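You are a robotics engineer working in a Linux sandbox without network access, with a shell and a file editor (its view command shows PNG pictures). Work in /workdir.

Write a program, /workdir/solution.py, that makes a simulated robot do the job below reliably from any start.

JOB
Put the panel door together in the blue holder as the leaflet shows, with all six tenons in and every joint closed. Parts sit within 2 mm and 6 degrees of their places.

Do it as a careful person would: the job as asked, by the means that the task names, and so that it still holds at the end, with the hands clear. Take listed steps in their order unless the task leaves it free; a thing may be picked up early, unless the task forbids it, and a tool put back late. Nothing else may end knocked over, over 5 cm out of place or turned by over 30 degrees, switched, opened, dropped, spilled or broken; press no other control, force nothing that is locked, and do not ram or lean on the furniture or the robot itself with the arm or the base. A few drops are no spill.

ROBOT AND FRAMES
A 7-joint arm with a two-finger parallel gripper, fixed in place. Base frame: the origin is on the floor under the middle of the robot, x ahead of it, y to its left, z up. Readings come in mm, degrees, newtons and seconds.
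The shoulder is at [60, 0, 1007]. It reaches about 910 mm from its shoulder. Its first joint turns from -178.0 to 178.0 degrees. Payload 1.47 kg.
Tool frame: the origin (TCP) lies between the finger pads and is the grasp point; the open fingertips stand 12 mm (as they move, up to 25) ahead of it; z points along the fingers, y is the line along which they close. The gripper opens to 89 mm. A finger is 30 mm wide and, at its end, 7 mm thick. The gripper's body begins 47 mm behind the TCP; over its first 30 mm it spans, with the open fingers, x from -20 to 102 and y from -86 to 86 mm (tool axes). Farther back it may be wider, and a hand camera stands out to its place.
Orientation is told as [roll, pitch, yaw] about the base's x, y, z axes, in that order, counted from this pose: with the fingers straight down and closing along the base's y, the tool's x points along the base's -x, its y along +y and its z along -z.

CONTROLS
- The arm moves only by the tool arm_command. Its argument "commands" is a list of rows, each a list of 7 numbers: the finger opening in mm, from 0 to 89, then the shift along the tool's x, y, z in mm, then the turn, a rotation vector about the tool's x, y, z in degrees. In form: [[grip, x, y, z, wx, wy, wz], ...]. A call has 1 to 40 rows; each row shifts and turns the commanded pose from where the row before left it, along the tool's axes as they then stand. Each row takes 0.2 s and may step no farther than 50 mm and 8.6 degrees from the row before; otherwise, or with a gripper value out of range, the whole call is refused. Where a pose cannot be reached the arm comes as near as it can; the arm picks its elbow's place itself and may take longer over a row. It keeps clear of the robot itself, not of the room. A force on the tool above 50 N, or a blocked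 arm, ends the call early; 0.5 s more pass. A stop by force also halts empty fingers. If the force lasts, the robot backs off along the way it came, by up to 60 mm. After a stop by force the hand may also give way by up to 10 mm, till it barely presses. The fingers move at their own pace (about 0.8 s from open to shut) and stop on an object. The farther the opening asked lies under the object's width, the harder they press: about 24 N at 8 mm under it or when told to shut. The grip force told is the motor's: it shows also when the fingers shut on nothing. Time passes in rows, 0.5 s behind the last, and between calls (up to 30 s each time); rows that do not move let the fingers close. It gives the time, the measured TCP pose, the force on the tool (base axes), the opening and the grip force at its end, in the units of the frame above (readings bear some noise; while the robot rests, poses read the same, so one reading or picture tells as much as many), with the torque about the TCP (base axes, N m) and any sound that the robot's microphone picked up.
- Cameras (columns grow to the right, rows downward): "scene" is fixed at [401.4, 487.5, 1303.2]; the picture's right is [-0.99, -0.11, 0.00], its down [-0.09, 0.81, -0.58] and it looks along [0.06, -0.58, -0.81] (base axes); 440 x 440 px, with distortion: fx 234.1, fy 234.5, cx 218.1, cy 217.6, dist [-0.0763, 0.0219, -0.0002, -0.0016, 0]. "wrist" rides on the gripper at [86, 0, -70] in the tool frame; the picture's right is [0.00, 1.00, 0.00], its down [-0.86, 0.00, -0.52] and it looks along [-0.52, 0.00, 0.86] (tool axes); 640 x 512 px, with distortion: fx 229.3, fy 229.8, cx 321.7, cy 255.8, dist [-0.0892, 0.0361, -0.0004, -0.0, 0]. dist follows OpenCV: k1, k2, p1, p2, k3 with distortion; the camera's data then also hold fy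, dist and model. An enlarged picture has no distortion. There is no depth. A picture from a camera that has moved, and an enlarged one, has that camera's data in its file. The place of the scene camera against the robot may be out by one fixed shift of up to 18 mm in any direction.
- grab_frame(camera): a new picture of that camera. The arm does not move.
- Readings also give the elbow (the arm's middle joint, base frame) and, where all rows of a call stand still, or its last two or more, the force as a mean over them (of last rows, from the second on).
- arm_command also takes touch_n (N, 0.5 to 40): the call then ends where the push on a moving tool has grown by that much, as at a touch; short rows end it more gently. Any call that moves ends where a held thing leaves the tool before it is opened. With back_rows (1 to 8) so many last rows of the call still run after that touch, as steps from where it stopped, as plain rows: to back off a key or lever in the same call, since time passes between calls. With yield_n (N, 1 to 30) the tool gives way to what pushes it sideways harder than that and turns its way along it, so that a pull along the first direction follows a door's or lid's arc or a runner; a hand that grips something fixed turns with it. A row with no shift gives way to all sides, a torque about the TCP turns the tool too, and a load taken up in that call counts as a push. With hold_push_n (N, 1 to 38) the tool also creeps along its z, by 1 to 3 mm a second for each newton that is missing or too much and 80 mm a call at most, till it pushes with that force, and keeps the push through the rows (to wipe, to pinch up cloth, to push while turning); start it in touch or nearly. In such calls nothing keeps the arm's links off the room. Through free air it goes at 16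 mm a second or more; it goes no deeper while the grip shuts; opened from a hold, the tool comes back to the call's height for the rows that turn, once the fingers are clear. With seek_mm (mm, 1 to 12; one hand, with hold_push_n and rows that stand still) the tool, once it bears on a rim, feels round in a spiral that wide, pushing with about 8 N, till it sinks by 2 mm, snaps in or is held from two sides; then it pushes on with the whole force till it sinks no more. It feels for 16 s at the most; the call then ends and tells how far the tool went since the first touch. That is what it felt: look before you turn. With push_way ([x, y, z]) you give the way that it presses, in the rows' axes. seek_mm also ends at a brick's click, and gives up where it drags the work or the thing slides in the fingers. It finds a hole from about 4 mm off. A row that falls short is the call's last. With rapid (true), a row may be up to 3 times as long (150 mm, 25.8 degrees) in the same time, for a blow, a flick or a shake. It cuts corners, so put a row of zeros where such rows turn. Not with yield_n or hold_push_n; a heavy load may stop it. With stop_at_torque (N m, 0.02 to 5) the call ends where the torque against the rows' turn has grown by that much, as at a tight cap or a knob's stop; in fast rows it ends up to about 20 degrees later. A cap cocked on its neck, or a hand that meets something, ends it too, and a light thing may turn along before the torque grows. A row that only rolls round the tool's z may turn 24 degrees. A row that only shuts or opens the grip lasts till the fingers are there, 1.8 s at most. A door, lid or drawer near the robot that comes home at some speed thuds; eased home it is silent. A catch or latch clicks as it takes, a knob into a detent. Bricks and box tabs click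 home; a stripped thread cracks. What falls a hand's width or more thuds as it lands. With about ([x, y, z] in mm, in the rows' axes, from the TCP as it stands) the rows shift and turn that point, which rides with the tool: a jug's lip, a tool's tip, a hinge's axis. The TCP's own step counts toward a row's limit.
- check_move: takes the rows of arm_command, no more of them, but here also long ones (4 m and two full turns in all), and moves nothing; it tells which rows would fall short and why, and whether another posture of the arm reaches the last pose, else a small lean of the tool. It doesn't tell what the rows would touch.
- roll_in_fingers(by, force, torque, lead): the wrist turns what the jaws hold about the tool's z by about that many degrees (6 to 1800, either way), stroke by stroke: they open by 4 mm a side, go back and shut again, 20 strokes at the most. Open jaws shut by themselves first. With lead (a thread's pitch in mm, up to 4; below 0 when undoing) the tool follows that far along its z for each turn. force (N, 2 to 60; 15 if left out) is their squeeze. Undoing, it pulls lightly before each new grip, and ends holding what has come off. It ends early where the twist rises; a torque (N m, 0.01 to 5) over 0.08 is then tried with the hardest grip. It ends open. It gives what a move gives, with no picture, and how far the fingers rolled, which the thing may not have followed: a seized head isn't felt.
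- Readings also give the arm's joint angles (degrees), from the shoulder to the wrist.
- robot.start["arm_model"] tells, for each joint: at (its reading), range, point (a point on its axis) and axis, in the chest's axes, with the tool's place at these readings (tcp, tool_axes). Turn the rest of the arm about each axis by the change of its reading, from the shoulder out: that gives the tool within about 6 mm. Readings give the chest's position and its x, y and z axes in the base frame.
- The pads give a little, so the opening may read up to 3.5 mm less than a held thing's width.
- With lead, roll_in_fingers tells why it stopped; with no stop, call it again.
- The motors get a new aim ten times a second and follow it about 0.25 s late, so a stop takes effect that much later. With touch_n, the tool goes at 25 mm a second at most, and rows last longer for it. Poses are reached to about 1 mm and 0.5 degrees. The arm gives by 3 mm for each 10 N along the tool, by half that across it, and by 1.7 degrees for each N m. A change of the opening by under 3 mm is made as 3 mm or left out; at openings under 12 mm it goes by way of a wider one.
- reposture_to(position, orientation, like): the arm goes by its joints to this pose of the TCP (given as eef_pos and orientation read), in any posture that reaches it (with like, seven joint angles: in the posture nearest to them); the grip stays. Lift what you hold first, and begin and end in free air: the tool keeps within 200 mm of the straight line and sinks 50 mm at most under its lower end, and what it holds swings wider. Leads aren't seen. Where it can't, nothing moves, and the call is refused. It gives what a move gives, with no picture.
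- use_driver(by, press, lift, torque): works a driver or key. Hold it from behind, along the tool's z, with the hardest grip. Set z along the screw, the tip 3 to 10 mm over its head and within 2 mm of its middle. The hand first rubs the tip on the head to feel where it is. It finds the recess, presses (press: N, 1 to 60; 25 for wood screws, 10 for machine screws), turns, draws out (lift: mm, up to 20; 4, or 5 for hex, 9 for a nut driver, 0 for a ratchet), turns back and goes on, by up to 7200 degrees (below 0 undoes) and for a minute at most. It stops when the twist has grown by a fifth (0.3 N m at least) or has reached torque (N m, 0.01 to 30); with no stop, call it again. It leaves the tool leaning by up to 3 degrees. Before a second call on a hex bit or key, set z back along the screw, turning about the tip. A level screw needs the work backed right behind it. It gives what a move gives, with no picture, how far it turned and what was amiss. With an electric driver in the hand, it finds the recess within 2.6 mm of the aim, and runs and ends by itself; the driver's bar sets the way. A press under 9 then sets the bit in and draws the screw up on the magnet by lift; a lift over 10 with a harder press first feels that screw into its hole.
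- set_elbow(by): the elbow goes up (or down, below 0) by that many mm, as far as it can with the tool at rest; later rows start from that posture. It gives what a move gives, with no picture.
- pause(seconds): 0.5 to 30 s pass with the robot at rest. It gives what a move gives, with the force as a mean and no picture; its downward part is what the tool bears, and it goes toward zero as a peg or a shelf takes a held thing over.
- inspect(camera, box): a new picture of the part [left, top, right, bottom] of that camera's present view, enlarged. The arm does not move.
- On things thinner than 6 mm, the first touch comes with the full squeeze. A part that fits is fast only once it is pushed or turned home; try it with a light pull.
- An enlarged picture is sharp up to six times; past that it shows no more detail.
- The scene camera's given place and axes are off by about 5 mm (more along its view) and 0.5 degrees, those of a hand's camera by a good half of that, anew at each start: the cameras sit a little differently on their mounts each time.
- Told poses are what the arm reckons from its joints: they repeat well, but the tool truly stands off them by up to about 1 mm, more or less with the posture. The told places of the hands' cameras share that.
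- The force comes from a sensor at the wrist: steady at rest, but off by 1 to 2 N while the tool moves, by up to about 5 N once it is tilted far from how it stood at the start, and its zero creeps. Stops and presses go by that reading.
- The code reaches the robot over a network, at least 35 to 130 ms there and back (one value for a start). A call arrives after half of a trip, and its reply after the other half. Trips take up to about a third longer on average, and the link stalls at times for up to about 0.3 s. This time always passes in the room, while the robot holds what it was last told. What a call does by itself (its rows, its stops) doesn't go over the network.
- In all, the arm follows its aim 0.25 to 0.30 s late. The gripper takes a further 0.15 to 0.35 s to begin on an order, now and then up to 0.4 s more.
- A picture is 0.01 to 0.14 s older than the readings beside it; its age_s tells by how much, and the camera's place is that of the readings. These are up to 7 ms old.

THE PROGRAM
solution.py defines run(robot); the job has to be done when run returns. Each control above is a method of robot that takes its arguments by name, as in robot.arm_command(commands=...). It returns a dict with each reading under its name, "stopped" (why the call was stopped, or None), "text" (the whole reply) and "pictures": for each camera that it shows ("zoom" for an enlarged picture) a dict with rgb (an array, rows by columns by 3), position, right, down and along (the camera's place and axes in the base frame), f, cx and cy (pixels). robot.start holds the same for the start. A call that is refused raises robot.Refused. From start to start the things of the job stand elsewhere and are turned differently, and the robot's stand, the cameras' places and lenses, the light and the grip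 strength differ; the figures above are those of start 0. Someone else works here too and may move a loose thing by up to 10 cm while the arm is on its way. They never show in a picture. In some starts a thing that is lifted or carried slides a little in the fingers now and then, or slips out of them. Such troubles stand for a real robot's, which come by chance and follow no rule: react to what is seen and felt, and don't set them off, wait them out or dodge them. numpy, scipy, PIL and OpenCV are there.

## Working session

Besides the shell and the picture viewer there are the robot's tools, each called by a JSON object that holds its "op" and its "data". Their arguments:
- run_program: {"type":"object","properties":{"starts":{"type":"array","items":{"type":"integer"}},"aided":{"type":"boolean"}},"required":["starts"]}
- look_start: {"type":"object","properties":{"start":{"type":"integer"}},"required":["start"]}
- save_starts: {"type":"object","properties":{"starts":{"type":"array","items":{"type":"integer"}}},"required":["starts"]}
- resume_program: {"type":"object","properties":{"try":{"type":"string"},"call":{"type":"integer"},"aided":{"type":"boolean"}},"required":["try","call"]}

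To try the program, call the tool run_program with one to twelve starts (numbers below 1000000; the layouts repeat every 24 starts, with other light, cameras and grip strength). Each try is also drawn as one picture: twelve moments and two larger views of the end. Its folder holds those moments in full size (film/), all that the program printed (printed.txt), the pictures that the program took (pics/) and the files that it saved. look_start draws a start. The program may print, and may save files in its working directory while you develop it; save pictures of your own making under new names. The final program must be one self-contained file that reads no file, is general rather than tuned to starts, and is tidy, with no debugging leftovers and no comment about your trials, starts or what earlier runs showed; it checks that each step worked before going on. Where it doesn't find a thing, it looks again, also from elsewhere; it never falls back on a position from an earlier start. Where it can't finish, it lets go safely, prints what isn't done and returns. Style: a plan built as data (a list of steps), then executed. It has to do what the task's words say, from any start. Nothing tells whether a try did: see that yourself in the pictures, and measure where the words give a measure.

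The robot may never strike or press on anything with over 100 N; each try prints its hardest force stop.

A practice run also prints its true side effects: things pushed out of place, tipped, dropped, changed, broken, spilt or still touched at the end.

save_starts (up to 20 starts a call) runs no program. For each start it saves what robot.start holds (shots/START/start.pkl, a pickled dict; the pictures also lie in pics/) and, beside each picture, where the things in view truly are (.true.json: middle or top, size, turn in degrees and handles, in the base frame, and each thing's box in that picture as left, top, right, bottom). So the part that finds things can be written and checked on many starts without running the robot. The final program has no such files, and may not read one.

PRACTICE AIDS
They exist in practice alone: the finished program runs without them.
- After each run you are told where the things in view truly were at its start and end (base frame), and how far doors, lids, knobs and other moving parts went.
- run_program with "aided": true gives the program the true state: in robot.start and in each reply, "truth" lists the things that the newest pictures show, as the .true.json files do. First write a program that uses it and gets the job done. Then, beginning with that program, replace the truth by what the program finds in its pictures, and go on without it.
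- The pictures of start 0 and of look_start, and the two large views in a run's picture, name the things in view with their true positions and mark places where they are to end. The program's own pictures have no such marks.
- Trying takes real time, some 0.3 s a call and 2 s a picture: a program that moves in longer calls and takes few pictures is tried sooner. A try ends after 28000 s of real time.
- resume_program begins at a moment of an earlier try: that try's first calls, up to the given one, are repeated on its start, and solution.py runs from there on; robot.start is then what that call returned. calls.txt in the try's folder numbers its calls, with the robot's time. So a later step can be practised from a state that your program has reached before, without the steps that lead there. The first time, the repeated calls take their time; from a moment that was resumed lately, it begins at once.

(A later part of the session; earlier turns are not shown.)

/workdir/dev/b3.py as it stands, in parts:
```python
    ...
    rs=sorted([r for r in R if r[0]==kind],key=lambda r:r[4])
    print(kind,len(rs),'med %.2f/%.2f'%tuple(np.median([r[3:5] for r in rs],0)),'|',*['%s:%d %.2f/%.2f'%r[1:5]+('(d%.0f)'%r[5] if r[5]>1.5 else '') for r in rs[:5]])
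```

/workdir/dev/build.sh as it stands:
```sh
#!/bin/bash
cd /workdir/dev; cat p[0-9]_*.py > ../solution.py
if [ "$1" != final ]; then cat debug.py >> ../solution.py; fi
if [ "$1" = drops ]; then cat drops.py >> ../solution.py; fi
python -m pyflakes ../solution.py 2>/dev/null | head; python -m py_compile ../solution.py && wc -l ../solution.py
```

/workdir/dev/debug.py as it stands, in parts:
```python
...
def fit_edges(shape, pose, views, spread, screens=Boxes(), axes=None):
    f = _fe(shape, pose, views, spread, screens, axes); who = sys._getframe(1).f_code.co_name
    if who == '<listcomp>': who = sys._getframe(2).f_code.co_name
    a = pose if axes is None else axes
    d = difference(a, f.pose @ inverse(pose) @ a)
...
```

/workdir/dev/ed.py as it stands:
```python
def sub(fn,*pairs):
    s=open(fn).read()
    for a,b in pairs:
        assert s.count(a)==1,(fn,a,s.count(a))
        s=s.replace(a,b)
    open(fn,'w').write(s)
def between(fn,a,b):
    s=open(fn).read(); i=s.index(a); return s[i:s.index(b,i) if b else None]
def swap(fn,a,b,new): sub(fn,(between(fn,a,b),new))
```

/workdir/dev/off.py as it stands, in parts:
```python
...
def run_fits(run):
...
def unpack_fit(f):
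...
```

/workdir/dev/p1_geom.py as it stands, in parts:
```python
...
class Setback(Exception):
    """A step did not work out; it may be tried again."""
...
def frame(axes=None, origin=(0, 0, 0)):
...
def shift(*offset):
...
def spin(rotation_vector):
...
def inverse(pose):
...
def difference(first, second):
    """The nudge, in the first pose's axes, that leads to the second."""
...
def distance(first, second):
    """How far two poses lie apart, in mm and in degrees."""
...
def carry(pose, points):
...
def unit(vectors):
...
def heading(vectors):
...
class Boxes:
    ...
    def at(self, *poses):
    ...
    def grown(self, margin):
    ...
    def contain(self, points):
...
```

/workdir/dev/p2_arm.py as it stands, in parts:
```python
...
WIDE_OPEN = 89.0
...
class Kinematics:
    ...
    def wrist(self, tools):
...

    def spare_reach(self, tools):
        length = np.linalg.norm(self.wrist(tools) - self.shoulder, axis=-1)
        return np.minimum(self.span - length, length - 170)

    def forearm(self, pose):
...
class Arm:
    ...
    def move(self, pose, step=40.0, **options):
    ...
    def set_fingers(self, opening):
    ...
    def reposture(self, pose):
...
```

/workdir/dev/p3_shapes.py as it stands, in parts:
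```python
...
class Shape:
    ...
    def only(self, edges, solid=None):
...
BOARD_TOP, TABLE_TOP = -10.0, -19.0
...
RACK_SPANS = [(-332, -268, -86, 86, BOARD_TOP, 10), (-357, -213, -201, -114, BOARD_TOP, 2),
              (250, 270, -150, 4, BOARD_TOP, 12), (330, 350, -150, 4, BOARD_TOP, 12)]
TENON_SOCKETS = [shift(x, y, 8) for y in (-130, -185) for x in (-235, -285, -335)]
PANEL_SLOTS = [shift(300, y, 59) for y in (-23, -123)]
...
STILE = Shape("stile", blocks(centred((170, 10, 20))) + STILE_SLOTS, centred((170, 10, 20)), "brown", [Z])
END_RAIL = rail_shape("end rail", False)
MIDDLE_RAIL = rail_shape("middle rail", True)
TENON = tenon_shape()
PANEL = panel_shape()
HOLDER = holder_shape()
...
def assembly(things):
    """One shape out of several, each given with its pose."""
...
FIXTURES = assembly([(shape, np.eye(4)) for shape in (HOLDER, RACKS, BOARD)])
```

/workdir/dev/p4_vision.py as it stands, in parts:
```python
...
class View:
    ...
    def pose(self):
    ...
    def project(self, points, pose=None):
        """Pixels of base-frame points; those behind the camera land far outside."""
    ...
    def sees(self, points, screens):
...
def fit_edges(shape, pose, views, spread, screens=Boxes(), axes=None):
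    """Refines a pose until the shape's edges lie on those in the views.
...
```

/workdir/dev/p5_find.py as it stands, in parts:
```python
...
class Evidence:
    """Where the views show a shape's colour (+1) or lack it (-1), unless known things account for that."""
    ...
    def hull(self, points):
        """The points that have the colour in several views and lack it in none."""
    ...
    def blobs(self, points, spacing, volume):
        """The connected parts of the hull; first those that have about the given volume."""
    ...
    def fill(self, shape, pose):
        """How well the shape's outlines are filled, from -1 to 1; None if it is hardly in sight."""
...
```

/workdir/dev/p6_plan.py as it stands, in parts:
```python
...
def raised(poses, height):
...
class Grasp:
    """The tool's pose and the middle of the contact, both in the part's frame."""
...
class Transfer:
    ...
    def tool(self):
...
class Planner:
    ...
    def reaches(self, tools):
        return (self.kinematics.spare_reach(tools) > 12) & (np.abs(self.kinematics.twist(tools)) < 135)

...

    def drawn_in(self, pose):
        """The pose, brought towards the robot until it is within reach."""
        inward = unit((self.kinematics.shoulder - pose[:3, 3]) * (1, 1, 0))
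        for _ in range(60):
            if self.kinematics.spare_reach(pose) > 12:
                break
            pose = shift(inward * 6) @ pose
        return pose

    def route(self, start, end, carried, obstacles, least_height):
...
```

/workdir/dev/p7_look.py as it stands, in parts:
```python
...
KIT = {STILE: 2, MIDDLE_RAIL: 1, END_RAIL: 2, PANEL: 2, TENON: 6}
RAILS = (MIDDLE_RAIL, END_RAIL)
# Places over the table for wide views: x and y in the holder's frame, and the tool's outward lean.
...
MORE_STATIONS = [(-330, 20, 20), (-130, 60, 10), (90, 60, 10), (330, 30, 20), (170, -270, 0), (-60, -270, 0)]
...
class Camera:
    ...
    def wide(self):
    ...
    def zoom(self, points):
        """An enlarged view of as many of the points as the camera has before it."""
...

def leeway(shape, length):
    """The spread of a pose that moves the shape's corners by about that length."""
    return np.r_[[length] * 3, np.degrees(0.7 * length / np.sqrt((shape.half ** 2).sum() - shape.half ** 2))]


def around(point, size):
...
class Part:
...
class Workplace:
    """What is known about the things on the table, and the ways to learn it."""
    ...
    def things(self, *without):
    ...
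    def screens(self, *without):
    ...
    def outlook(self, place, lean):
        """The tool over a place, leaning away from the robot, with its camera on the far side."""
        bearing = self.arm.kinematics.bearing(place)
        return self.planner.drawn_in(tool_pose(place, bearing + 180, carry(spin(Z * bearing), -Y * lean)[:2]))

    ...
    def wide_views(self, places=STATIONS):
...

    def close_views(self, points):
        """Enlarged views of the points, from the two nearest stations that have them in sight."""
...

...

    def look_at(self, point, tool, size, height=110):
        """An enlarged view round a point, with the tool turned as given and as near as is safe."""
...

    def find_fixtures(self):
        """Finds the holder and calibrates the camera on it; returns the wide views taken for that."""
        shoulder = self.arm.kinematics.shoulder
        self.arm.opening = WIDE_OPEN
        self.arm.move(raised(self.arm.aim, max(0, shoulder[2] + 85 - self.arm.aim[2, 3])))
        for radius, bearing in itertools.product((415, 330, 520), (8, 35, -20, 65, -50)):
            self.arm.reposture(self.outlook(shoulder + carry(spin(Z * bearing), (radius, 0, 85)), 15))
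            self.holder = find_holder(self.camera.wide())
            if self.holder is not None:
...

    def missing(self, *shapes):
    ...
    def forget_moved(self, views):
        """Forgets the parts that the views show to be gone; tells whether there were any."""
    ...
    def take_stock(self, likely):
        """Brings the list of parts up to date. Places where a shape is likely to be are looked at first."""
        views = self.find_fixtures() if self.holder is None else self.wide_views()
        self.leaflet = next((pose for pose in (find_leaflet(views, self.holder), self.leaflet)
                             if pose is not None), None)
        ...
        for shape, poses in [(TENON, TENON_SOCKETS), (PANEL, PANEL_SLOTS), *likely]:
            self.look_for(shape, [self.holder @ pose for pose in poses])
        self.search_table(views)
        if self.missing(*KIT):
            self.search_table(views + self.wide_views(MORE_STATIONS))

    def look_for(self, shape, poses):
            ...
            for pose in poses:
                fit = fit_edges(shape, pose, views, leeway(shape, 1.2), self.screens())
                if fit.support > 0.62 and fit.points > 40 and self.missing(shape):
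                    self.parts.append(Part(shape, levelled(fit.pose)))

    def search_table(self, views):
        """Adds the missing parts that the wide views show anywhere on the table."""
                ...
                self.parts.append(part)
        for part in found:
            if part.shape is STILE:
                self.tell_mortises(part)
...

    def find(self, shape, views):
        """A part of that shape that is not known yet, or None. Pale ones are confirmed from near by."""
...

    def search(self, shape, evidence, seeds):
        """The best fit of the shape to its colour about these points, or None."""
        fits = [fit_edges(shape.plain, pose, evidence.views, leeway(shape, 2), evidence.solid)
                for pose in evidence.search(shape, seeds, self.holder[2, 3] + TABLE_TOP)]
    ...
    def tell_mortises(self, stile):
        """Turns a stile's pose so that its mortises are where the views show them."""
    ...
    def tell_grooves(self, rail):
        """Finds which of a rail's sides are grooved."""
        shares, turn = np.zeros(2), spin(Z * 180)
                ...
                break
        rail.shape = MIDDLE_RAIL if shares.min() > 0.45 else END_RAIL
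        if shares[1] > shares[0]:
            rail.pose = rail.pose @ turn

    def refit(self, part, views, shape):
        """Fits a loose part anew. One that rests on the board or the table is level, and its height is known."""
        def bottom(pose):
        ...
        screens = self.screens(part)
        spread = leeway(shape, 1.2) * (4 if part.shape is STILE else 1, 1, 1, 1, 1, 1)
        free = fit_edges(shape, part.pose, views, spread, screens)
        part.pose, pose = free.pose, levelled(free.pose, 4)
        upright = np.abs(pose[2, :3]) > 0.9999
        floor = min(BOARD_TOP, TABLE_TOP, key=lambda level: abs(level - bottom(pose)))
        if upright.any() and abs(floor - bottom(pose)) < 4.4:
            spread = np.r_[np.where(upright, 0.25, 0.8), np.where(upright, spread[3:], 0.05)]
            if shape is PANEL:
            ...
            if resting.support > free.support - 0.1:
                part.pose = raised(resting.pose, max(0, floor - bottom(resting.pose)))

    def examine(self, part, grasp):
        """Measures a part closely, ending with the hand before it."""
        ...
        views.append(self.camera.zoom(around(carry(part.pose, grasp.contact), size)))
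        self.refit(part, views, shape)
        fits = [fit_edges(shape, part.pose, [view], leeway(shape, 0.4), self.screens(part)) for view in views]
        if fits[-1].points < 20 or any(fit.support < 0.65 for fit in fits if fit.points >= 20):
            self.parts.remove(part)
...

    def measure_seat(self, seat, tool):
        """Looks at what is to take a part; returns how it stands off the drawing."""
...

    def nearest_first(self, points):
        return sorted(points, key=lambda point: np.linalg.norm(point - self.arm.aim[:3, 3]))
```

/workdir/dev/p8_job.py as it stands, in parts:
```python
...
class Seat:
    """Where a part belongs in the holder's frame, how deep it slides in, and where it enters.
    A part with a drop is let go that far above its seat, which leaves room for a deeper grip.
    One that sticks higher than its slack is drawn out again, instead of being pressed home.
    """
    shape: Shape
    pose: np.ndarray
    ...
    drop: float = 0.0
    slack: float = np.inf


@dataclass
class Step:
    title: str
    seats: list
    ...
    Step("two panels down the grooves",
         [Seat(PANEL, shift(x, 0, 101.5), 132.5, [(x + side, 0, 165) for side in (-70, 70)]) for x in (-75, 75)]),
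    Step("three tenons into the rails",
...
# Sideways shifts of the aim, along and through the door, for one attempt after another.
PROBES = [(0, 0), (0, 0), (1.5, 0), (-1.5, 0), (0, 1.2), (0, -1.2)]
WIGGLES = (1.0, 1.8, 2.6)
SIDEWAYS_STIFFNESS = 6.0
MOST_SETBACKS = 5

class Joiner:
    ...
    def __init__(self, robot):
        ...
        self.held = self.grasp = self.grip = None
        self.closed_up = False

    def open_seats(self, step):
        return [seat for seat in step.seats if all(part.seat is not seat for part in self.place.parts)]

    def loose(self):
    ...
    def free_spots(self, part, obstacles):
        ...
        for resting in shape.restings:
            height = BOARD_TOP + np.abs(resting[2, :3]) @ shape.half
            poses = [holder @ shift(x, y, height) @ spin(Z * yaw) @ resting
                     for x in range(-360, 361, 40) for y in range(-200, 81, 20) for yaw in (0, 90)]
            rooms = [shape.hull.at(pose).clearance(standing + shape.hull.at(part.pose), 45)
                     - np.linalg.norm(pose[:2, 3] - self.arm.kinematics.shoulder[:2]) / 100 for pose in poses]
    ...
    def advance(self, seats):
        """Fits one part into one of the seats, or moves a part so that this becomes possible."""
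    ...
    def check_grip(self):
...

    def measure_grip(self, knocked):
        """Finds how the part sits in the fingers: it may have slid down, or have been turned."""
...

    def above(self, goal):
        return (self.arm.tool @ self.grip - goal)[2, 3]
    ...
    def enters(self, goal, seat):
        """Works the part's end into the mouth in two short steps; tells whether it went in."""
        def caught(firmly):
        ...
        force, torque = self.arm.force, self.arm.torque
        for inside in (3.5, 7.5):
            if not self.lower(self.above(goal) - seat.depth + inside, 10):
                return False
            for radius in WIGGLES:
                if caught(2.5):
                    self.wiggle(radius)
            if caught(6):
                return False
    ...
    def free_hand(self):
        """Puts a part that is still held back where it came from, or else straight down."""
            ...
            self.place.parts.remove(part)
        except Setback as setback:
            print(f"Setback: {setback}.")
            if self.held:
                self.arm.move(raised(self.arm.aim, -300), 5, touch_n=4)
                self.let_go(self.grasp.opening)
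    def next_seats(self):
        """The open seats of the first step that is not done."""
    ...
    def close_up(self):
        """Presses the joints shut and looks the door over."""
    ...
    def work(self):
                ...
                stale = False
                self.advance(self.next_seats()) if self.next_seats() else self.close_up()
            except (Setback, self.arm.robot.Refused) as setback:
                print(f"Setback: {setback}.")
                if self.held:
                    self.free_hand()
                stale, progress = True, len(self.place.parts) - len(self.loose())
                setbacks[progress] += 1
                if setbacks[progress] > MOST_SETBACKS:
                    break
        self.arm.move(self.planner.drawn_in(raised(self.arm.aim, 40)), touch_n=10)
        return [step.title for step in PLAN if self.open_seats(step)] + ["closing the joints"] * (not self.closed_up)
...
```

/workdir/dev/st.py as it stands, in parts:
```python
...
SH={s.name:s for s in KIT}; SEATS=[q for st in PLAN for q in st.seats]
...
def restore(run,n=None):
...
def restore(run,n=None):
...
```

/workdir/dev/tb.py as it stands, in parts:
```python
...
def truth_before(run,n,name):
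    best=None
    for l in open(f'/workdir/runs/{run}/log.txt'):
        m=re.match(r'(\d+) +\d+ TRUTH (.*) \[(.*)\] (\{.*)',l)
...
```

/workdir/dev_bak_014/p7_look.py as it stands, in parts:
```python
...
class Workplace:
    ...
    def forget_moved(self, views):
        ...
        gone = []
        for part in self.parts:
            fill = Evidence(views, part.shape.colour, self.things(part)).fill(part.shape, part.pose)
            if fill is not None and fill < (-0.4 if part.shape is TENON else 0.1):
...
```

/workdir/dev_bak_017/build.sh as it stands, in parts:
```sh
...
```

```bash
cd /workdir/dev; export PYTHONPATH=.:$PYTHONPATH; cat > t10.py <<'E'
from st import *
for run,a,b in [('017_start55',92,166),('017_start55',219,306),('017_start71',174,250),('017_start71',341,412),('017_start66',118,200)]:
    j=restore(run,b); W=j.place; C=wide_calls(run,a,b)[:6]; V=[view_at(j,run,c) for c in C]
    F=[f for f in run_fits(run) if f['who']=='look_for' and f['name']=='tenon' and a<f['n']<=b]
    close=unpack_fit(F[0])[1] if F else None
    def cv(points): print('   close views at',points.mean(0)); return close
    W.close_views=cv
    _s=Workplace.search
    def srch(shape,ev,seeds):
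        f=_s(W,shape,ev,seeds); print('   search',len(seeds),seeds.mean(0).round() if len(seeds) else None,None if f is None else (f.pose[:3,3].round(1),f.pose[2,:3].round(2),'%.2f/%.2f'%(f.support,f.weakest),'%.2f'%ev.fill(shape,f.pose))); return f
    W.search=srch; t0=time.time()
    print(run,C,'missing',W.missing(TENON))
    p=W.find(TENON,V); print('  ->',None if p is None else (p.pose[:3,3],p.pose[2,:3]),'%.0fs'%(time.time()-t0))
E
python t10.py
```

```text
017_start55 [96, 98, 100, 102, 104, 106] missing 1
   search 166 [499.  -9. 771.] None
   search 165 [893. 541. 759.] (array([905.5, 549.8, 741.2]), array([0.31, 0.95, 0.05]), '0.56/0.53', '0.57')
   close views at [905.46 549.82 741.16]
   search 0 None None
   search 155 [723. 540. 776.] (array([739.6, 579.6, 824.1]), array([-0.05, -0.82,  0.57]), '0.32/0.25', '0.93')
   search 329 [485. 400. 781.] (array([483.9, 401.2, 779.3]), array([-0.02, -0.04,  1.  ]), '0.79/0.89', '0.81')
   close views at [483.9  401.22 779.3 ]
   search 283 [484. 400. 781.] (array([483.6, 399.8, 778.1]), array([-0.02,  0.  , -1.  ]), '0.83/0.83', '0.98')
  -> (array([483.58, 399.83, 778.27]), array([-0.02,  0.  , -1.  ])) 17s
017_start55 [224, 226, 228, 230, 232, 234] missing 1
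   search 196 [688. 540. 776.] (array([735.2, 575.6, 807. ]), array([-0.16,  0.99,  0.04]), '0.47/0.42', '0.93')
   search 192 [890. 540. 763.] (array([905.5, 549.1, 742.6]), array([0.33, 0.94, 0.08]), '0.54/0.51', '0.58')
   close views at [905.51 549.08 742.55]
   search 0 None None
   search 314 [485. 400. 781.] (array([483.7, 401.2, 778.9]), array([ 0.  , -0.02,  1.  ]), '0.78/0.92', '0.82')
   close views at [483.7  401.23 778.94]
   search 283 [484. 400. 781.] (array([483.8, 400. , 779.2]), array([ 0., -0.,  1.]), '0.94/0.96', '0.97')
  -> (array([483.85, 400.04, 779.17]), array([ 0., -0.,  1.])) 15s
017_start71 [179, 181, 183, 185, 187, 189] missing 1
   search 217 [466. 467. 783.] (array([469.2, 468.6, 778.5]), array([0.01, 0.16, 0.99]), '0.75/0.95', '0.54')
   close views at [469.19 468.64 778.54]
   search 41 [463. 465. 772.] (array([466.7, 465.9, 778.3]), array([-0., -0.,  1.]), '0.72/0.78', '0.95')
  -> (array([466.68, 465.85, 778.29]), array([-0., -0.,  1.])) 8s
017_start71 [346, 348, 350, 352, 354, 356] missing 0
   search 203 [466. 466. 781.] (array([469.1, 468.4, 779.6]), array([-0.  ,  0.15,  0.99]), '0.76/0.95', '0.48')
   close views at [469.13 468.36 779.62]
   search 40 [463. 466. 771.] (array([466.4, 465.9, 778.7]), array([-0.,  0.,  1.]), '0.76/0.83', '0.94')
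  -> (array([466.42, 465.88, 778.74]), array([-0.,  0.,  1.])) 8s
017_start66 [132, 145, 147, 149, 151, 153] missing 0
   search 152 [471. 266. 775.] (array([471.1, 266.1, 763.3]), array([ 0.09, -0.14,  0.99]), '0.61/0.81', '0.49')
   close views at [471.1  266.09 763.35]
   search 189 [470. 265. 776.] (array([471.5, 266.5, 771.6]), array([ 0.01, -0.01,  1.  ]), '0.63/0.65', '0.78')
  -> (array([470.14, 264.67, 766.77]), array([-0., -0.,  1.])) 8s
```

```bash
cd /workdir/dev; export PYTHONPATH=.:$PYTHONPATH; python ov.py 017_start54; python - <<'E'
import glob,re
for f in sorted(glob.glob('/workdir/runs/01[567]_*/log.txt')):
    out=[];cur=[];last=None
    for l in open(f):
        if 'votes' in l:
            a,b=map(int,re.findall(r'\d+',l.split('votes')[1].replace('int64',''))); cur.append((a,b))
        if 'STOCK' in l:
            if cur: print(f[14:25].replace('_start','/'),l[:3],' '.join('%d/%d,%d/%d'%(cur[i][1],cur[i][0],cur[i+1][1],cur[i+1][0]) for i in range(0,len(cur),2))[:200])
            cur=[]
E
```

```text
54:  sti. ten [089 DROP]~ tenwwwxwwwx.p ten [176 DROP]*~ ten. ten. mid. end.<294 no end rail is in sigh>!!!!! real 1332 cpu 240
015/24 036 423/423,0/0 56/422,0/0 0/28,69/83 8/120,108/112 36/36,73/76 120/121,84/101 27/28,0/92 55/56,8/176
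015/24 196 0/0,0/0 0/0,23/23 76/86,13/24 151/173,13/42 210/262,49/60 3/28,24/39 6/49,127/140
015/27 036 420/420,0/0 63/383,0/0 78/79,1/38 103/108,9/130 23/26,88/88 81/83,113/113 28/28,1/28 54/54,6/110
015/29 036 430/430,0/0 45/417,0/0 6/6,24/24 24/26,57/63 0/28,89/92 1/52,180/186 4/39,50/53 4/67,130/134
015/29 461 0/0,0/0
015/30 036 416/416,0/0 62/400,0/0 32/32,3/22 71/86,6/41 7/77,35/37 9/108,117/130 27/28,87/87 96/116,86/113
015/44 036 403/403,0/0 49/310,0/0 0/37,70/75 3/127,103/104 39/40,1/45 71/74,10/138 0/0,0/0 13/13,91/93
016/25 044 425/425,0/0 58/438,0/0 0/0,11/99 0/0,15/192 0/0,47/279 0/0,63/366 0/0,64/366 0/0,69/456 82/82,29/30 109/117,117/118 6/77,35/36 8/118,116/120
016/28 038 462/462,0/0 27/382,0/0 81/81,1/31 155/184,2/61 78/80,28/29 166/166,48/52 68/68,0/45 90/96,0/137
016/30 036 416/416,0/0 64/407,0/0 34/34,6/22 98/102,7/41 37/37,11/77 89/130,10/108 87/87,26/28 85/112,95/116
016/32 036 421/421,0/0 28/394,0/0 1/29,82/82 5/54,112/117 79/79,35/35 136/185,50/63 29/30,3/81 57/59,4/183
016/33 036 415/415,0/0 33/324,0/0 42/42,1/46 66/69,2/74 80/82,32/32 180/184,60/60 3/79,27/29 2/103,82/95
016/33 352 24/324,0/0
016/34 036 376/451,0/0 57/369,0/0 34/34,79/79 51/59,165/177 28/29,2/82 53/55,2/163 2/41,40/41 2/68,120/123
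016/34 063 430/430,0/0
016/35 044 419/419,0/0 52/396,0/0 3/42,40/42 15/134,68/68 31/31,31/31 119/120,61/61 3/29,80/80 66/113,108/108 69/143,131/134 69/143,139/208 97/256,179/246 118/352,194/263
016/36 036 420/420,0/0 67/368,0/0 83/84,35/35 168/172,60/61 80/80,1/32 176/178,4/61 93/96,7/42 114/127,12/123
016/38 036 417/417,0/0 84/374,0/0 82/82,0/28 114/118,9/53 45/45,4/42 127/141,2/67 32/32,78/81 57/62,173/174
016/38 352 65/376,0/0
016/38 385 226/228,89/90
016/38 543 0/0,254/291
016/39 036 406/406,0/0 63/344,0/0 28/28,3/28 119/119,2/51 75/77,35/35 101/102,59/61 44/47,5/48 72/77,15/138
016/40 036 408/408,0/0 35/349,0/0 26/27,0/91 112/113,1/116 0/79,31/33 5/182,57/59 30/30,82/82 104/118,91/117
016/41 036 415/415,0/0 51/327,0/0 1/43,48/48 12/137,71/73 79/79,32/32 162/163,56/57 27/28,4/92 53/53,30/175Traceback (most recent call last):
  File "<stdin>", line 6, in <module>
ValueError: too many values to unpack (expected 2)
```

```bash
cd /workdir/dev; export PYTHONPATH=.:$PYTHONPATH; cat > /tmp/e.py <<'E'
from ed import *
sub('p2_arm.py',
('''    def spare_reach(self, tools):
        length = np.linalg.norm(self.wrist(tools) - self.shoulder, axis=-1)
        return np.minimum(self.span - length, length - 170)
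''','''    def overreach(self, tools):
        """How much too far from the shoulder the wrist would be; below zero, how much too near."""
        length = np.linalg.norm(self.wrist(tools) - self.shoulder, axis=-1)
        return length - np.clip(length, 225, self.span - 12)
'''))
sub('p6_plan.py',
("(self.kinematics.spare_reach(tools) > 12) &","(self.kinematics.overreach(tools) == 0) &"),
('''    def drawn_in(self, pose):
        """The pose, brought towards the robot until it is within reach."""
        inward = unit((self.kinematics.shoulder - pose[:3, 3]) * (1, 1, 0))
        for _ in range(60):
            if self.kinematics.spare_reach(pose) > 12:
                break
            pose = shift(inward * 6) @ pose
        return pose
''','''    def within_reach(self, pose):
        """The pose, brought towards the robot or away from it until the arm can take it."""
        inward = unit((self.kinematics.shoulder - pose[:3, 3]) * (1, 1, 0))
        too_far = self.kinematics.overreach(pose) > 0
        for _ in range(60):
            if self.kinematics.overreach(pose) == 0:
                break
            pose = shift(inward * (6 if too_far else -6)) @ pose
        return pose
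'''))
import re
for f in ('p6_plan.py','p7_look.py','p8_job.py'):
    s=open(f).read(); open(f,'w').write(s.replace('drawn_in','within_reach'))
sub('p7_look.py',
('''def leeway(shape, length):
    """The spread of a pose that moves the shape's corners by about that length."""
    return np.r_[[length] * 3, np.degrees(0.7 * length / np.sqrt((shape.half ** 2).sum() - shape.half ** 2))]
''','''def leeway(shape, length, lengthwise=1):
    """The spread of a pose that moves the shape's corners by about that length, or more along its long sides."""
    return np.r_[length * np.where(shape.half > 50, lengthwise, 1),
                 np.degrees(0.7 * length / np.sqrt((shape.half ** 2).sum() - shape.half ** 2))]
'''),
('''    def find_fixtures(self):
        """Finds the holder and calibrates the camera on it; returns the wide views taken for that."""
        shoulder = self.arm.kinematics.shoulder
        self.arm.opening = WIDE_OPEN
        self.arm.move(raised(self.arm.aim, max(0, shoulder[2] + 85 - self.arm.aim[2, 3])))
        for radius, bearing in itertools.product((415, 330, 520), (8, 35, -20, 65, -50)):
            self.arm.reposture(self.outlook(shoulder + carry(spin(Z * bearing), (radius, 0, 85)), 15))
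''','''    def rise(self, radius=415, bearing=8):
        """Lifts the empty hand, then takes it by the joints to a place high over the table."""
        place = self.arm.kinematics.shoulder + carry(spin(Z * bearing), (radius, 0, 85))
        self.arm.move(self.planner.within_reach(raised(self.arm.aim, max(0, place[2] - self.arm.aim[2, 3]))))
        self.arm.set_fingers(WIDE_OPEN)
        self.arm.reposture(self.outlook(place, 15))

    def find_fixtures(self):
        """Finds the holder and calibrates the camera on it; returns the wide views taken for that."""
        for radius, bearing in itertools.product((415, 330, 520), (8, 35, -20, 65, -50)):
            self.rise(radius, bearing)
'''),
('''        views = self.find_fixtures() if self.holder is None else self.wide_views()
''','''        views = self.find_fixtures() if self.holder is None else self.overview()
'''),
('''    def close_views(self, points):''','''    def overview(self):
        """The wide views of the whole table, also if the arm has to be got out of a corner first."""
        try:
            return self.wide_views()
        except Setback:
            self.rise()
            return self.wide_views()

    def close_views(self, points):'''),
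('''        self.search_table(views)
        if self.missing(*KIT):
            self.search_table(views + self.wide_views(MORE_STATIONS))
''','''        self.search_table(views, only_sure=True)
        if self.missing(*KIT):
            self.search_table(views + self.wide_views(MORE_STATIONS), only_sure=False)
'''),
('''                fit = fit_edges(shape, pose, views, leeway(shape, 1.2), self.screens())
                if fit.support > 0.62 and fit.points > 40 and self.missing(shape):
''','''                fit = fit_edges(shape, pose, views, leeway(shape, 1.2, 4), self.screens())
                if fit.sure and fit.support > 0.68 and fit.points > 40 and self.missing(shape):
'''),
('''            spread = np.r_[np.where(upright, 0.25, 0.8)''','''            spread = np.r_[np.where(upright, 0.25, 0.8)'''),
('''        spread = leeway(shape, 1.2) * (4 if part.shape is STILE else 1, 1, 1, 1, 1, 1)
''','''        spread = leeway(shape, 1.2, 4)
'''),
('''        floor = min(BOARD_TOP, TABLE_TOP, key=lambda level: abs(level - bottom(pose)))
''','''        x, y, _ = carry(inverse(self.holder), pose[:3, 3])
        floor = min((level for level in LEVELS if level <= BOARD_TOP or FIXTURES.solid.contain([(x, y, level - 1)])[0]),
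                    key=lambda level: abs(level - bottom(pose)))
'''),
('''        """Fits a loose part anew. One that rests on the board or the table is level, and its height is known."""''',
 '''        """Fits a loose part anew. One that rests on a known top is level, and its height is known."""'''),
)
swap('p7_look.py','    def search_table(self, views):','    def search(self, shape','''    def search_table(self, views, only_sure):
        """Adds the missing parts that the wide views show anywhere on the table."""
        found = []
        for shapes in ((STILE,), RAILS, (PANEL,), (TENON,)):
            while self.missing(*shapes) and (part := self.find(shapes[0], views, only_sure)):
                found.append(part)
                self.parts.append(part)
        for part in self.parts:
            if part in found and part.shape is STILE:
                self.tell_mortises(part)
        second_grooves = {part: self.tell_grooves(part) for part in found if part.shape is END_RAIL}
        if second_grooves and self.missing(MIDDLE_RAIL):
            likeliest = max(second_grooves, key=second_grooves.get)
            if second_grooves[likeliest] > 0.6 or self.missing(END_RAIL) < 0:
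                likeliest.shape = MIDDLE_RAIL

    def find(self, shape, views, only_sure):
        """A part of that shape that is not known yet, or None. Pale ones are confirmed from near by."""
        step = max(3.0, 0.7 * shape.half.min())
        top = TABLE_TOP + step + min(130, 2 * shape.half.max() + 25)
        points = carry(self.holder, np.mgrid[-460:520:step, -280:330:step, TABLE_TOP + 2:top:step].reshape(3, -1).T)
        evidence, doubtful = Evidence(views, shape, self.things()), []
        for blob in evidence.blobs(points, step, 8 * shape.half.prod())[:8]:
            fit, best_views = self.search(shape, evidence, blob), views
            if fit and fit.support > 0.5 and shape.colour == "pale":
                middle, size = fit.pose[:3, 3], shape.half.max() + 10
                best_views = self.close_views(around(middle, size))
                close = Evidence(best_views, shape, self.things())
                fit = self.search(shape, close, close.hull(points[np.linalg.norm(points - middle, axis=1) < size]))
            if fit and fit.support > 0.6:
                part = Part(shape, fit.pose)
                fit = self.refit(part, best_views, shape.plain)
                if fit.sure:
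                    return part
                doubtful.append((fit.merit, part))
        return None if only_sure or not doubtful else max(doubtful, key=lambda pair: pair[0])[1]

''')
sub('p7_look.py',
("RAILS = (MIDDLE_RAIL, END_RAIL)","RAILS = (END_RAIL, MIDDLE_RAIL)"),
("""        for part in self.parts:
            if part in found and part.shape is STILE:""","""        for part in found:
            if part.shape is STILE:"""),
("leeway(shape, 2), evidence.solid)","leeway(shape, 2, 3), evidence.solid)"),
('''        """Finds which of a rail's sides are grooved."""''','''        """Turns a rail's pose so that it has a groove where an end rail has; returns how clearly a second shows."""'''),
('''        rail.shape = MIDDLE_RAIL if shares.min() > 0.45 else END_RAIL
        if shares[1] > shares[0]:
            rail.pose = rail.pose @ turn
''','''        if shares[1] > shares[0]:
            rail.pose = rail.pose @ turn
        return shares.min()
'''),
('''                part.pose = raised(resting.pose, max(0, floor - bottom(resting.pose)))
''','''                part.pose = raised(resting.pose, max(0, floor - bottom(resting.pose)))
        return free
'''),
('''        self.refit(part, views, shape)
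        fits = [fit_edges(shape, part.pose, [view], leeway(shape, 0.4), self.screens(part)) for view in views]
        if fits[-1].points < 20 or any(''','''        whole = self.refit(part, views, shape)
        fits = [fit_edges(shape, part.pose, [view], leeway(shape, 0.4), self.screens(part)) for view in views]
        if whole.weakest < 0.3 or fits[-1].points < 20 or any('''))
swap('p7_look.py','    def measure_seat(self','    def nearest_first','''    def measure_mouth(self, mouth, tool, height):
        """Looks at one place where a part is to enter; returns how it stands off the drawing."""
        hosts = [part for part in self.parts if part.seat and part.shape.hull.grown(10).at(part.pose).contain([mouth])[0]]
        host = assembly([(part.shape, part.seat.pose) for part in hosts] or [(HOLDER, np.eye(4))])
        view = self.look_at(mouth, tool, (28, 28, 10), height)
        fit = fit_edges(host, self.holder, [view], (1.4, 1.2, 0.25, 0.15, 0.2, 0.5),
                        self.screens(*hosts).grown(-0.3), frame(self.holder[:3, :3], mouth))
        if fit.support > 0.55 and fit.weakest > 0.3:
            return fit.pose @ inverse(self.holder)
        if self.forget_moved([self.camera.wide()]):
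            raise Setback("a part has been moved")
        return np.eye(4)

    def measure_seat(self, seat, tool):
        """Looks at what is to take a part; returns how it stands off the drawing."""
        mouths = np.array(self.nearest_first(carry(self.holder, seat.mouths)))
        # Seen from as far as the held part's end will be, errors of the camera's mount cancel out.
        height = np.linalg.norm(raised(tool, seat.depth + 14)[:3, 3] - mouths.mean(0))
        offsets = [self.measure_mouth(mouth, tool, height) for mouth in mouths]
        if len(mouths) == 1:
            return offsets[0]
        seen = np.array([carry(offset, mouth) for offset, mouth in zip(offsets, mouths)])
        yaw = heading(seen[1] - seen[0]) - heading(mouths[1] - mouths[0])
        return shift(seen.mean(0)) @ spin(Z * yaw) @ shift(-mouths.mean(0))

''')
sub('p3_shapes.py',("TENON_SOCKETS =","LEVELS = sorted({TABLE_TOP, BOARD_TOP, 0.0, *(span[5] for span in RACK_SPANS)})\nTENON_SOCKETS ="))
E
python /tmp/e.py; sed -n 136,154p p1_geom.py; sed -n 66,70p p1_geom.py; grep -n "spare_reach\|drawn_in" *.py
```

```text
        gaps = (np.abs(axes @ apart[i, j, :, None]) - reach)[..., 0]
        gaps[np.linalg.norm(axes, axis=2) < 0.5] = -np.inf
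        return min(enough, gaps.max(1).min())

    def contain(self, points):
        inside = np.zeros(len(points), bool)
        for pose, half in zip(self.poses, self.halves):
            inside |= (np.abs(carry(inverse(pose), points)) <= half).all(1)
        return inside

    def hide(self, points, eye):
        """Which points cannot be seen from the eye."""
        hidden = np.zeros(len(points), bool)
        for pose, half in zip(self.poses, self.halves):
            enter, leave = slab_passage(carry(inverse(pose), eye), (points - eye) @ pose[:3, :3], half)
            hidden |= (enter < leave) & (enter < 1) & (leave > 0)
        return hidden




def carry(pose, points):
    return np.asarray(points, float) @ pose[:3, :3].T + pose[:3, 3]
```

```bash
cd /workdir/dev; export PYTHONPATH=.:$PYTHONPATH; cat > /tmp/e.py <<'E'
from ed import *
sub('p8_job.py',
('''    One that sticks higher than its slack is drawn out again, instead of being pressed home.
    """''','''    One that sticks higher than its slack is drawn out again, instead of being pressed home.
    On the way in it stops at some depths, is wiggled there if it bears, and may bear with a given push.
    """'''),
('''    slack: float = np.inf

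''','''    slack: float = np.inf
    stops: tuple = (3.5, 7.5)
    wiggles: tuple = (1.0, 1.8, 2.6)
    push: float = 6.0

'''),
('''         [Seat(PANEL, shift(x, 0, 101.5), 132.5, [(x + side, 0, 165) for side in (-70, 70)]) for x in (-75, 75)]),''',
'''         [Seat(PANEL, shift(x, 0, 101.5), 132.5, [(x + side, 0, 165) for side in (-70, 70)],
               slack=12, stops=(3, 6, 9, 13), wiggles=(), push=1.5) for x in (-75, 75)]),'''),
('''PROBES = [(0, 0), (0, 0), (1.5, 0), (-1.5, 0), (0, 1.2), (0, -1.2)]
WIGGLES = (1.0, 1.8, 2.6)
''','''PROBES = [(0, 0), (0, 0), (1.7, 0), (-1.7, 0), (0, 1.2), (0, -1.2),
          (1.7, 1.2), (-1.7, -1.2), (1.7, -1.2), (-1.7, 1.2), (3.4, 0), (-3.4, 0)]
'''),
('''        """Works the part's end into the mouth in two short steps; tells whether it went in."""''',
 '''        """Works the part's end into the mouth in short steps; tells whether it went in."""'''),
("for inside in (3.5, 7.5):","for inside in seat.stops:"),
("for radius in WIGGLES:","for radius in seat.wiggles:"),
("if caught(6):","if caught(seat.push):"),
('''            height = BOARD_TOP + np.abs(resting[2, :3]) @ shape.half
''','''            height = BOARD_TOP + np.abs(resting[2, :3]) @ shape.half
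            if height > TRAVEL_HEIGHT / 2:
                continue
'''),
('''                self.advance(self.next_seats()) if self.next_seats() else self.close_up()
            except (Setback, self.arm.robot.Refused) as setback:
                print(f"Setback: {setback}.")
                if self.held:
                    self.free_hand()
                stale, progress = True, len(self.place.parts) - len(self.loose())
                setbacks[progress] += 1
                if setbacks[progress] > MOST_SETBACKS:
                    break
''','''                if self.next_seats():
                    self.advance(self.next_seats())
                else:
                    self.close_up()
            except self.troubles as setback:
                print(f"Setback: {setback}.")
                if self.held:
                    self.free_hand()
                stale, fitted = True, [part for part in self.place.parts if part.seat]
                setbacks[len(fitted)] += 1
                if setbacks[len(fitted)] > MOST_SETBACKS:
                    break
                if setbacks[len(fitted)] % 3 == 0:
                    # What is believed about the loose parts may be wrong, so they are all sought anew.
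                    self.place.parts = fitted
'''),
("MOST_SETBACKS = 5","MOST_SETBACKS = 7"),
('''        self.closed_up = False

''','''        self.closed_up = False
        self.troubles = (Setback, robot.Refused, ValueError, cv2.error)

'''),
('''        except Setback as setback:
            print(f"Setback: {setback}.")
            if self.held:
                self.arm.move''','''        except self.troubles as setback:
            print(f"Setback: {setback}.")
            if self.held:
                self.arm.move'''),
)
swap('p8_job.py','    def measure_grip(self','    def above(self','''    def fit_held(self, pose, knocked):
        """Fits the held part in new views, beginning near the pose that it is thought to have."""
        def fits(guesses):
            return [(fit_edges(shape, shift(level * aside - Z * down) @ pose, views, spread, axes=axes), doubt)
                    for aside, down, spread, doubt in guesses]

        def best(choices):
            return max(choices, key=lambda choice: choice[0].merit - choice[1])[0]

        shape, closing = self.held.shape, self.arm.tool[:3, 1]
        contact = carry(pose, self.grasp.contact)
        views = [self.camera.zoom(np.r_[[contact], np.clip(
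            shape.hull.at(pose).corners(), contact - (70, 70, 140), contact + 70)])]
        if shape is PANEL:
            corners = carry(pose, CORNERS[CORNERS[:, 1] > 0] * shape.half * (1, 0, 1))
            views += [self.camera.zoom(around(corner, 5))
                      for corner in corners[views[0].sees(corners, shape.hull.grown(-2).at(pose))]]
        level = unit(np.cross(closing, Z))
        axes = frame(np.c_[level, closing, np.cross(level, closing)], contact)
        choices = fits([(0, 0, (0.5, 0.5, 2.5, 0.4, 0.2, 0.3), 0.0), (0, 12, (0.5, 0.5, 4, 0.4, 0.2, 0.3), 0.1)])
        # A panel is seen edge-on, which hardly tells a small turn from a slide.
        if knocked or shape is not PANEL:
            choices += fits([(0, 0, (3, 0.5, 3, 0.4, 3, 0.3), 0.03 if knocked else 0.08)])
        if not best(choices).sure:
            turn = 3 if knocked or shape is not PANEL else 0.3
            choices += fits([(aside, down, (4, 0.5, 4, 0.4, turn, 0.3), 0.1)
                             for aside in (0, 14, -14) for down in (0, 11, 22, 33)])
        return best(choices)

    def measure_grip(self, knocked):
        """Finds how the part sits in the fingers: it may have slid, or have been turned."""
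        for _ in range(2):
            self.check_grip()
            pose = self.arm.tool @ self.grip
            fit = self.fit_held(pose, knocked)
            if fit.support > 0.5:
                self.grip = inverse(self.arm.tool) @ fit.pose
                self.place.load = self.held.shape.hull.at(self.grip)
            if distance(pose, fit.pose)[0] < 8:
                break

''')
sub('debug.py',("if who == '<listcomp>': who = sys._getframe(2).f_code.co_name","if who == '<listcomp>': who = sys._getframe(2).f_code.co_name\n    if who == 'fits': who = 'measure_grip'"))
E
python /tmp/e.py; ./build.sh; cat > t11.py <<'E'
from st import *
# replay of fit_held on logged views
def replay(run,n,knocked):
    F=[f for f in run_fits(run) if f['n']==n and f['who']=='measure_grip']; f=F[0]; shape,views,_=unpack_fit(f)
    j=restore(run,0); j.arm.tool=views[0].tool; it=iter(views); j.camera.zoom=lambda p: next(it,views[0])
    j.held=Part(SH[f['name']],None); j.grasp=Grasp(None,carry(inverse(f['pose']),f['axes'][:3,3]),0,1,0)
    t0=time.time(); fit=j.fit_held(f['pose'],knocked); print(run,n,f['name'],'moved',(fit.pose-f['pose'])[:3,3],'turn',difference(f['pose'],fit.pose)[3:],'at',fit.pose[:3,3],'%.2f/%.2f'%(fit.support,fit.weakest),'%.0fs'%(time.time()-t0))
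    print('    ',[l[:90] for l in open(f'/workdir/runs/{run}/log.txt') if 'TRUTH' in l and f['name'].split()[-1] in l and int(l.split()[0])<=n][-1].strip())
for a in sys.argv[1:]:
    r,n,k=a.split(':'); replay('017_start'+r,int(n),k=='1')
E
python t11.py 48:306:0 48:310:1 68:289:1 70:338:0 48:283:0 48:224:0
```

```text
2014 ../solution.py
017_start48 306 panel moved [  0.31  13.91 -25.18] turn [-0.06 -0.05  0.04] at [706.67  21.53 989.38] 0.95/0.96 2s
     304   637 TRUTH door panel [706.  20. 993.] {'yaw': 90.0, 'tilt': 1}
017_start48 310 panel moved [ -0.1   14.58 -24.65] turn [-0.   -1.38  0.07] at [706.45  21.89 989.91] 0.95/0.97 2s
     304   637 TRUTH door panel [706.  20. 993.] {'yaw': 90.0, 'tilt': 1}
017_start68 289 panel moved [ 0.23 -6.29 -1.19] turn [-0.11  7.05  0.05] at [ 606.44   98.92 1014.24] 0.92/0.19 5s
     285   579 TRUTH door panel [ 607.   99. 1016.] {'yaw': 90.0, 'tilt': 7}
017_start70 338 panel moved [0.12 0.93 2.04] turn [0.   0.12 0.56] at [ 557.23  154.97 1015.67] 0.87/0.74 1s
     334   694 TRUTH door panel [ 557.  156. 1014.] {'yaw': 90.0, 'tilt': 0}
017_start48 283 end rail moved [  0.2    0.62 -22.33] turn [0.32 0.   0.1 ] at [706.4  -66.74 877.91] 0.82/0.99 0s
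     282   590 TRUTH end rail [706. -68. 878.] {'yaw': 90.0, 'tilt': 1}
017_start48 224 middle rail moved [ 0.24  1.86 -1.71] turn [ 0.18 -2.03  0.1 ] at [705.48  83.   898.94] 0.87/0.71 0s
     223   466 TRUTH middle rail [705.  82. 900.] {'yaw': 90.0, 'tilt': 2}
```

```bash
cd /workdir/dev; export PYTHONPATH=.:$PYTHONPATH; cat > t12.py <<'E'
from st import *
for d in sorted(glob.glob('/workdir/runs/017_*')+glob.glob('/workdir/runs/016_start3[34589]')):
    run=os.path.basename(d); out=[]
    for f in run_fits(run):
        if f['who']!='measure_seat' or len(f['views'])<2: continue
        shape,views,screens=unpack_fit(f); H=f['pose']; mid=f['axes'][:3,3]; loc=carry(inverse(H),mid)
        half=70 if abs(loc[2]-165)<1 else 150
        M=[mid+H[:3,0]*s*half for s in (-1,1)]; res=[]
        for m in M:
            v=min(views,key=lambda v:np.linalg.norm(v.project(m[None])[0]-np.array(v.rgb.shape[1::-1])/2))
            if half==70:
                keep=np.abs(shape.edges.mean(1)[:,0]-carry(inverse(H),m)[0])<45; sh=shape.only(shape.edges[keep])
            else: sh=shape
            fit=fit_edges(sh,H,[v],(1.4, 1.2, 0.25, 0.15, 0.2, 0.5),screens,frame(H[:3,:3],m))
            new=(carry(fit.pose@inverse(H),m)-m)@H[:3,:3]; old=(carry(f['result']@inverse(H),m)-m)@H[:3,:3]
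            res.append('%s>%s %.2f/%.2f'%(old[:2].round(1),new[:2].round(1),fit.support,fit.weakest))
        print(run[:3],run[-2:],f['n'],int(loc[2]+.5),*res)
E
python t12.py | sed -E 's/ +/ /g; s/\[ /[/g' | awk '$4!=12 || NR%3==0' | head -60
```

```text
016 33 207 165 [0.3 0.8]>[0.5 1. ] 0.87/0.99 [0.3 0.1]>[0.1 0.1] 0.79/0.77
016 33 236 165 [-0.3 -0.4]>[-1. -0.5] 0.78/0.85 [-0.3 -0.6]>[-0.2 -0.6] 0.80/0.93
016 33 325 172 [-0.3 0.3]>[-0.4 0.3] 0.89/0.97 [-0.3 -1. ]>[-0.1 -1. ] 0.92/1.00
016 33 356 172 [-0.3 0.3]>[-0.4 0.2] 0.89/0.98 [-0.3 -1.1]>[-0.1 -1.1] 0.95/1.00
016 34 40 12 [0.9 -0.4]>[0.7 -0.4] 0.85/0.93 [0.9 -0.8]>[1.1 -0.6] 0.88/0.99
016 34 218 165 [-0.2 0.7]>[-0.1 0.7] 0.82/0.77 [-0.2 0.5]>[-0.3 0.3] 0.77/0.78
016 34 246 165 [0.1 0.7]>[0. 0.8] 0.91/0.88 [0.1 0.6]>[0.1 0.6] 0.76/0.83
016 34 360 165 [1.7 1. ]>[0.3 1.2] 0.50/0.28 [1.7 0.5]>[1.7 0.5] 0.84/0.86
016 34 454 172 [0.6 -0.3]>[0.5 -0.2] 0.95/0.93 [0.6 -0.2]>[0.7 -0.2] 0.91/0.90
016 35 48 12 [1.6 -0.4]>[2.1 -0.3] 0.84/0.87 [1.6 -0.8]>[1.5 -0.7] 0.88/0.94
016 35 201 165 [1.3 -0.6]>[1.2 -0.5] 0.86/0.86 [1.3 -1.1]>[1.4 -1.1] 0.84/0.88
016 35 230 165 [1.7 -0. ]>[1.9 0.1] 0.88/0.85 [1.7 -0.6]>[1.5 -0.5] 0.86/0.76
016 35 320 172 [2.1 -0.2]>[2.2 -0.1] 0.93/0.96 [2.1 -0.4]>[2. -0.4] 0.90/0.86
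016 38 198 165 [0.6 0.3]>[0.7 0.2] 0.79/0.85 [0.6 -0.3]>[0.5 -0.3] 0.80/0.94
016 38 230 165 [0.8 0.5]>[1. 0.7] 0.88/1.00 [0.8 -0.6]>[0.5 -0.7] 0.73/0.83
016 38 323 172 [1.2 0.4]>[1.1 0.4] 0.97/0.96 [1.2 -1.4]>[1.2 -1.4] 0.91/1.00
016 38 356 172 [1.3 0.3]>[1.2 0.3] 0.98/0.99 [1.3 -1.3]>[1.3 -1.3] 0.90/0.95
016 38 410 172 [-0.2 0.2]>[-0.1 0.3] 0.85/0.83 [-0.2 -0.7]>[-0.2 -0.7] 0.94/0.98
016 38 565 172 [1.2 1.5]>[1.1 1.5] 0.89/0.98 [1.2 0.5]>[1.3 0.5] 0.90/0.94
016 39 190 165 [-0.1 0.6]>[-0.2 0.5] 0.85/0.95 [-0.1 0.8]>[0.2 0.8] 0.79/0.76
016 39 220 165 [-0.9 -0.8]>[-0.9 -0.8] 0.78/0.81 [-0.9 -0.8]>[-0.8 -0.9] 0.86/0.96
016 39 309 172 [-0.7 -0.9]>[-1.1 -0.9] 0.90/0.98 [-0.7 -0.5]>[-0.4 -0.5] 0.98/1.00
017 48 44 12 [1.9 -0.5]>[2.4 -0.5] 0.81/0.84 [1.9 -1. ]>[1.8 -1.2] 0.82/0.97
017 48 294 165 [-1. -0.7]>[-0.8 -0.7] 0.79/0.87 [-1. -0.5]>[-1.2 -0.4] 0.88/0.89
017 48 377 165 [-0.7 -0.4]>[-0.7 -0.4] 0.77/0.86 [-0.7 -0.5]>[-0.8 -0.5] 0.86/0.91
017 48 407 165 [-0.1 -0.2]>[-0. -0.2] 0.79/0.96 [-0.1 -0.2]>[-0.1 -0.1] 0.79/0.91
017 48 516 165 [-0.6 -0.1]>[-0.6 -0. ] 0.80/0.93 [-0.6 -0.2]>[-0.4 -0.2] 0.81/0.94
017 48 616 165 [-0.7 -0.3]>[-0.8 -0.2] 0.73/0.92 [-0.7 -0.1]>[-0.4 -0.1] 0.80/0.91
017 48 713 165 [-0.9 0. ]>[-0.8 0. ] 0.78/0.92 [-0.9 -0.3]>[-0.8 -0.3] 0.83/0.95
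017 48 810 165 [-1.2 0.5]>[-1.1 0.6] 0.76/0.97 [-1.2 0. ]>[-1.2 0. ] 0.82/0.89
017 48 913 165 [-1.4 0.7]>[-1.4 0.7] 0.78/0.93 [-1.4 0.2]>[-1.3 0.2] 0.80/0.90
017 49 54 12 [0.5 0.2]>[0.4 0.2] 0.83/0.72 [0.5 -0.4]>[0.7 -0.4] 0.85/0.94
017 53 391 165 [0.9 0.3]>[0.8 0.2] 0.80/0.85 [0.9 0.6]>[1.1 0.6] 0.83/0.80
017 53 422 165 [0.4 -0.3]>[-0.4 -0.3] 0.83/0.88 [0.4 0.1]>[0.8 0.2] 0.84/0.79
017 66 46 12 [0.5 -0.9]>[1.5 -0.8] 0.76/0.64 [0.5 -1. ]>[0.4 -1.2] 0.86/0.81
017 66 355 165 [-0. 0.3]>[-0. 0.3] 0.92/0.98 [-0. 0.6]>[-0. 0.6] 0.85/0.81
017 66 385 165 [0.4 -0.9]>[0.3 -0.9] 0.73/0.82 [0.4 -0.5]>[0.4 -0.6] 0.76/0.95
017 66 531 172 [0.3 -1.2]>[0.4 -1.2] 0.83/0.92 [0.3 -1.2]>[0.1 -1.2] 0.95/0.97
017 67 344 165 [0.8 0.2]>[0.7 0.3] 0.79/0.82 [0.8 -1.3]>[0.9 -1.3] 0.79/0.79
017 67 374 165 [1.4 0.5]>[1.6 0.5] 0.88/0.90 [1.4 0.4]>[1.2 0.4] 0.79/0.76
017 68 84 12 [0.8 -0.5]>[0.7 -0.5] 0.80/0.89 [0.8 -1.3]>[1. -1.3] 0.88/0.97
017 68 235 165 [-1.1 -0.2]>[0.4 -0.1] 0.79/0.76 [-1.1 -1.2]>[-1.1 -1.4] 0.83/0.99
017 68 261 165 [-0.5 0.6]>[-0.5 0.6] 0.91/0.96 [-0.5 0.3]>[-0.6 0.2] 0.80/0.80
017 70 46 12 [1.6 0.4]>[1.8 0.4] 0.77/0.76 [1.6 -0.2]>[1.5 -0.2] 0.88/0.97
017 70 292 165 [0.2 0.9]>[0.6 1. ] 0.80/0.76 [0.2 0.8]>[0.1 0.7] 0.78/0.77
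017 70 324 165 [0.9 1.4]>[1.2 1.4] 0.90/0.94 [0.9 0.9]>[0.7 0.9] 0.80/0.75
017 70 482 172 [0.8 1. ]>[1. 1.1] 0.98/0.99 [0.8 0.1]>[0.5 0. ] 0.89/0.85
017 71 481 165 [1.8 -0.1]>[2.3 0. ] 0.76/0.85 [1.8 -0.9]>[1.7 -0.9] 0.79/0.80
017 71 510 165 [1.4 -0.5]>[1.3 -0.5] 0.91/0.99 [1.4 -0.1]>[2.3 -0.1] 0.72/0.80
017 71 577 165 [1.3 -0.3]>[1.3 -0.3] 0.91/0.99 [1.3 -0. ]>[2.2 -0. ] 0.73/0.80
```

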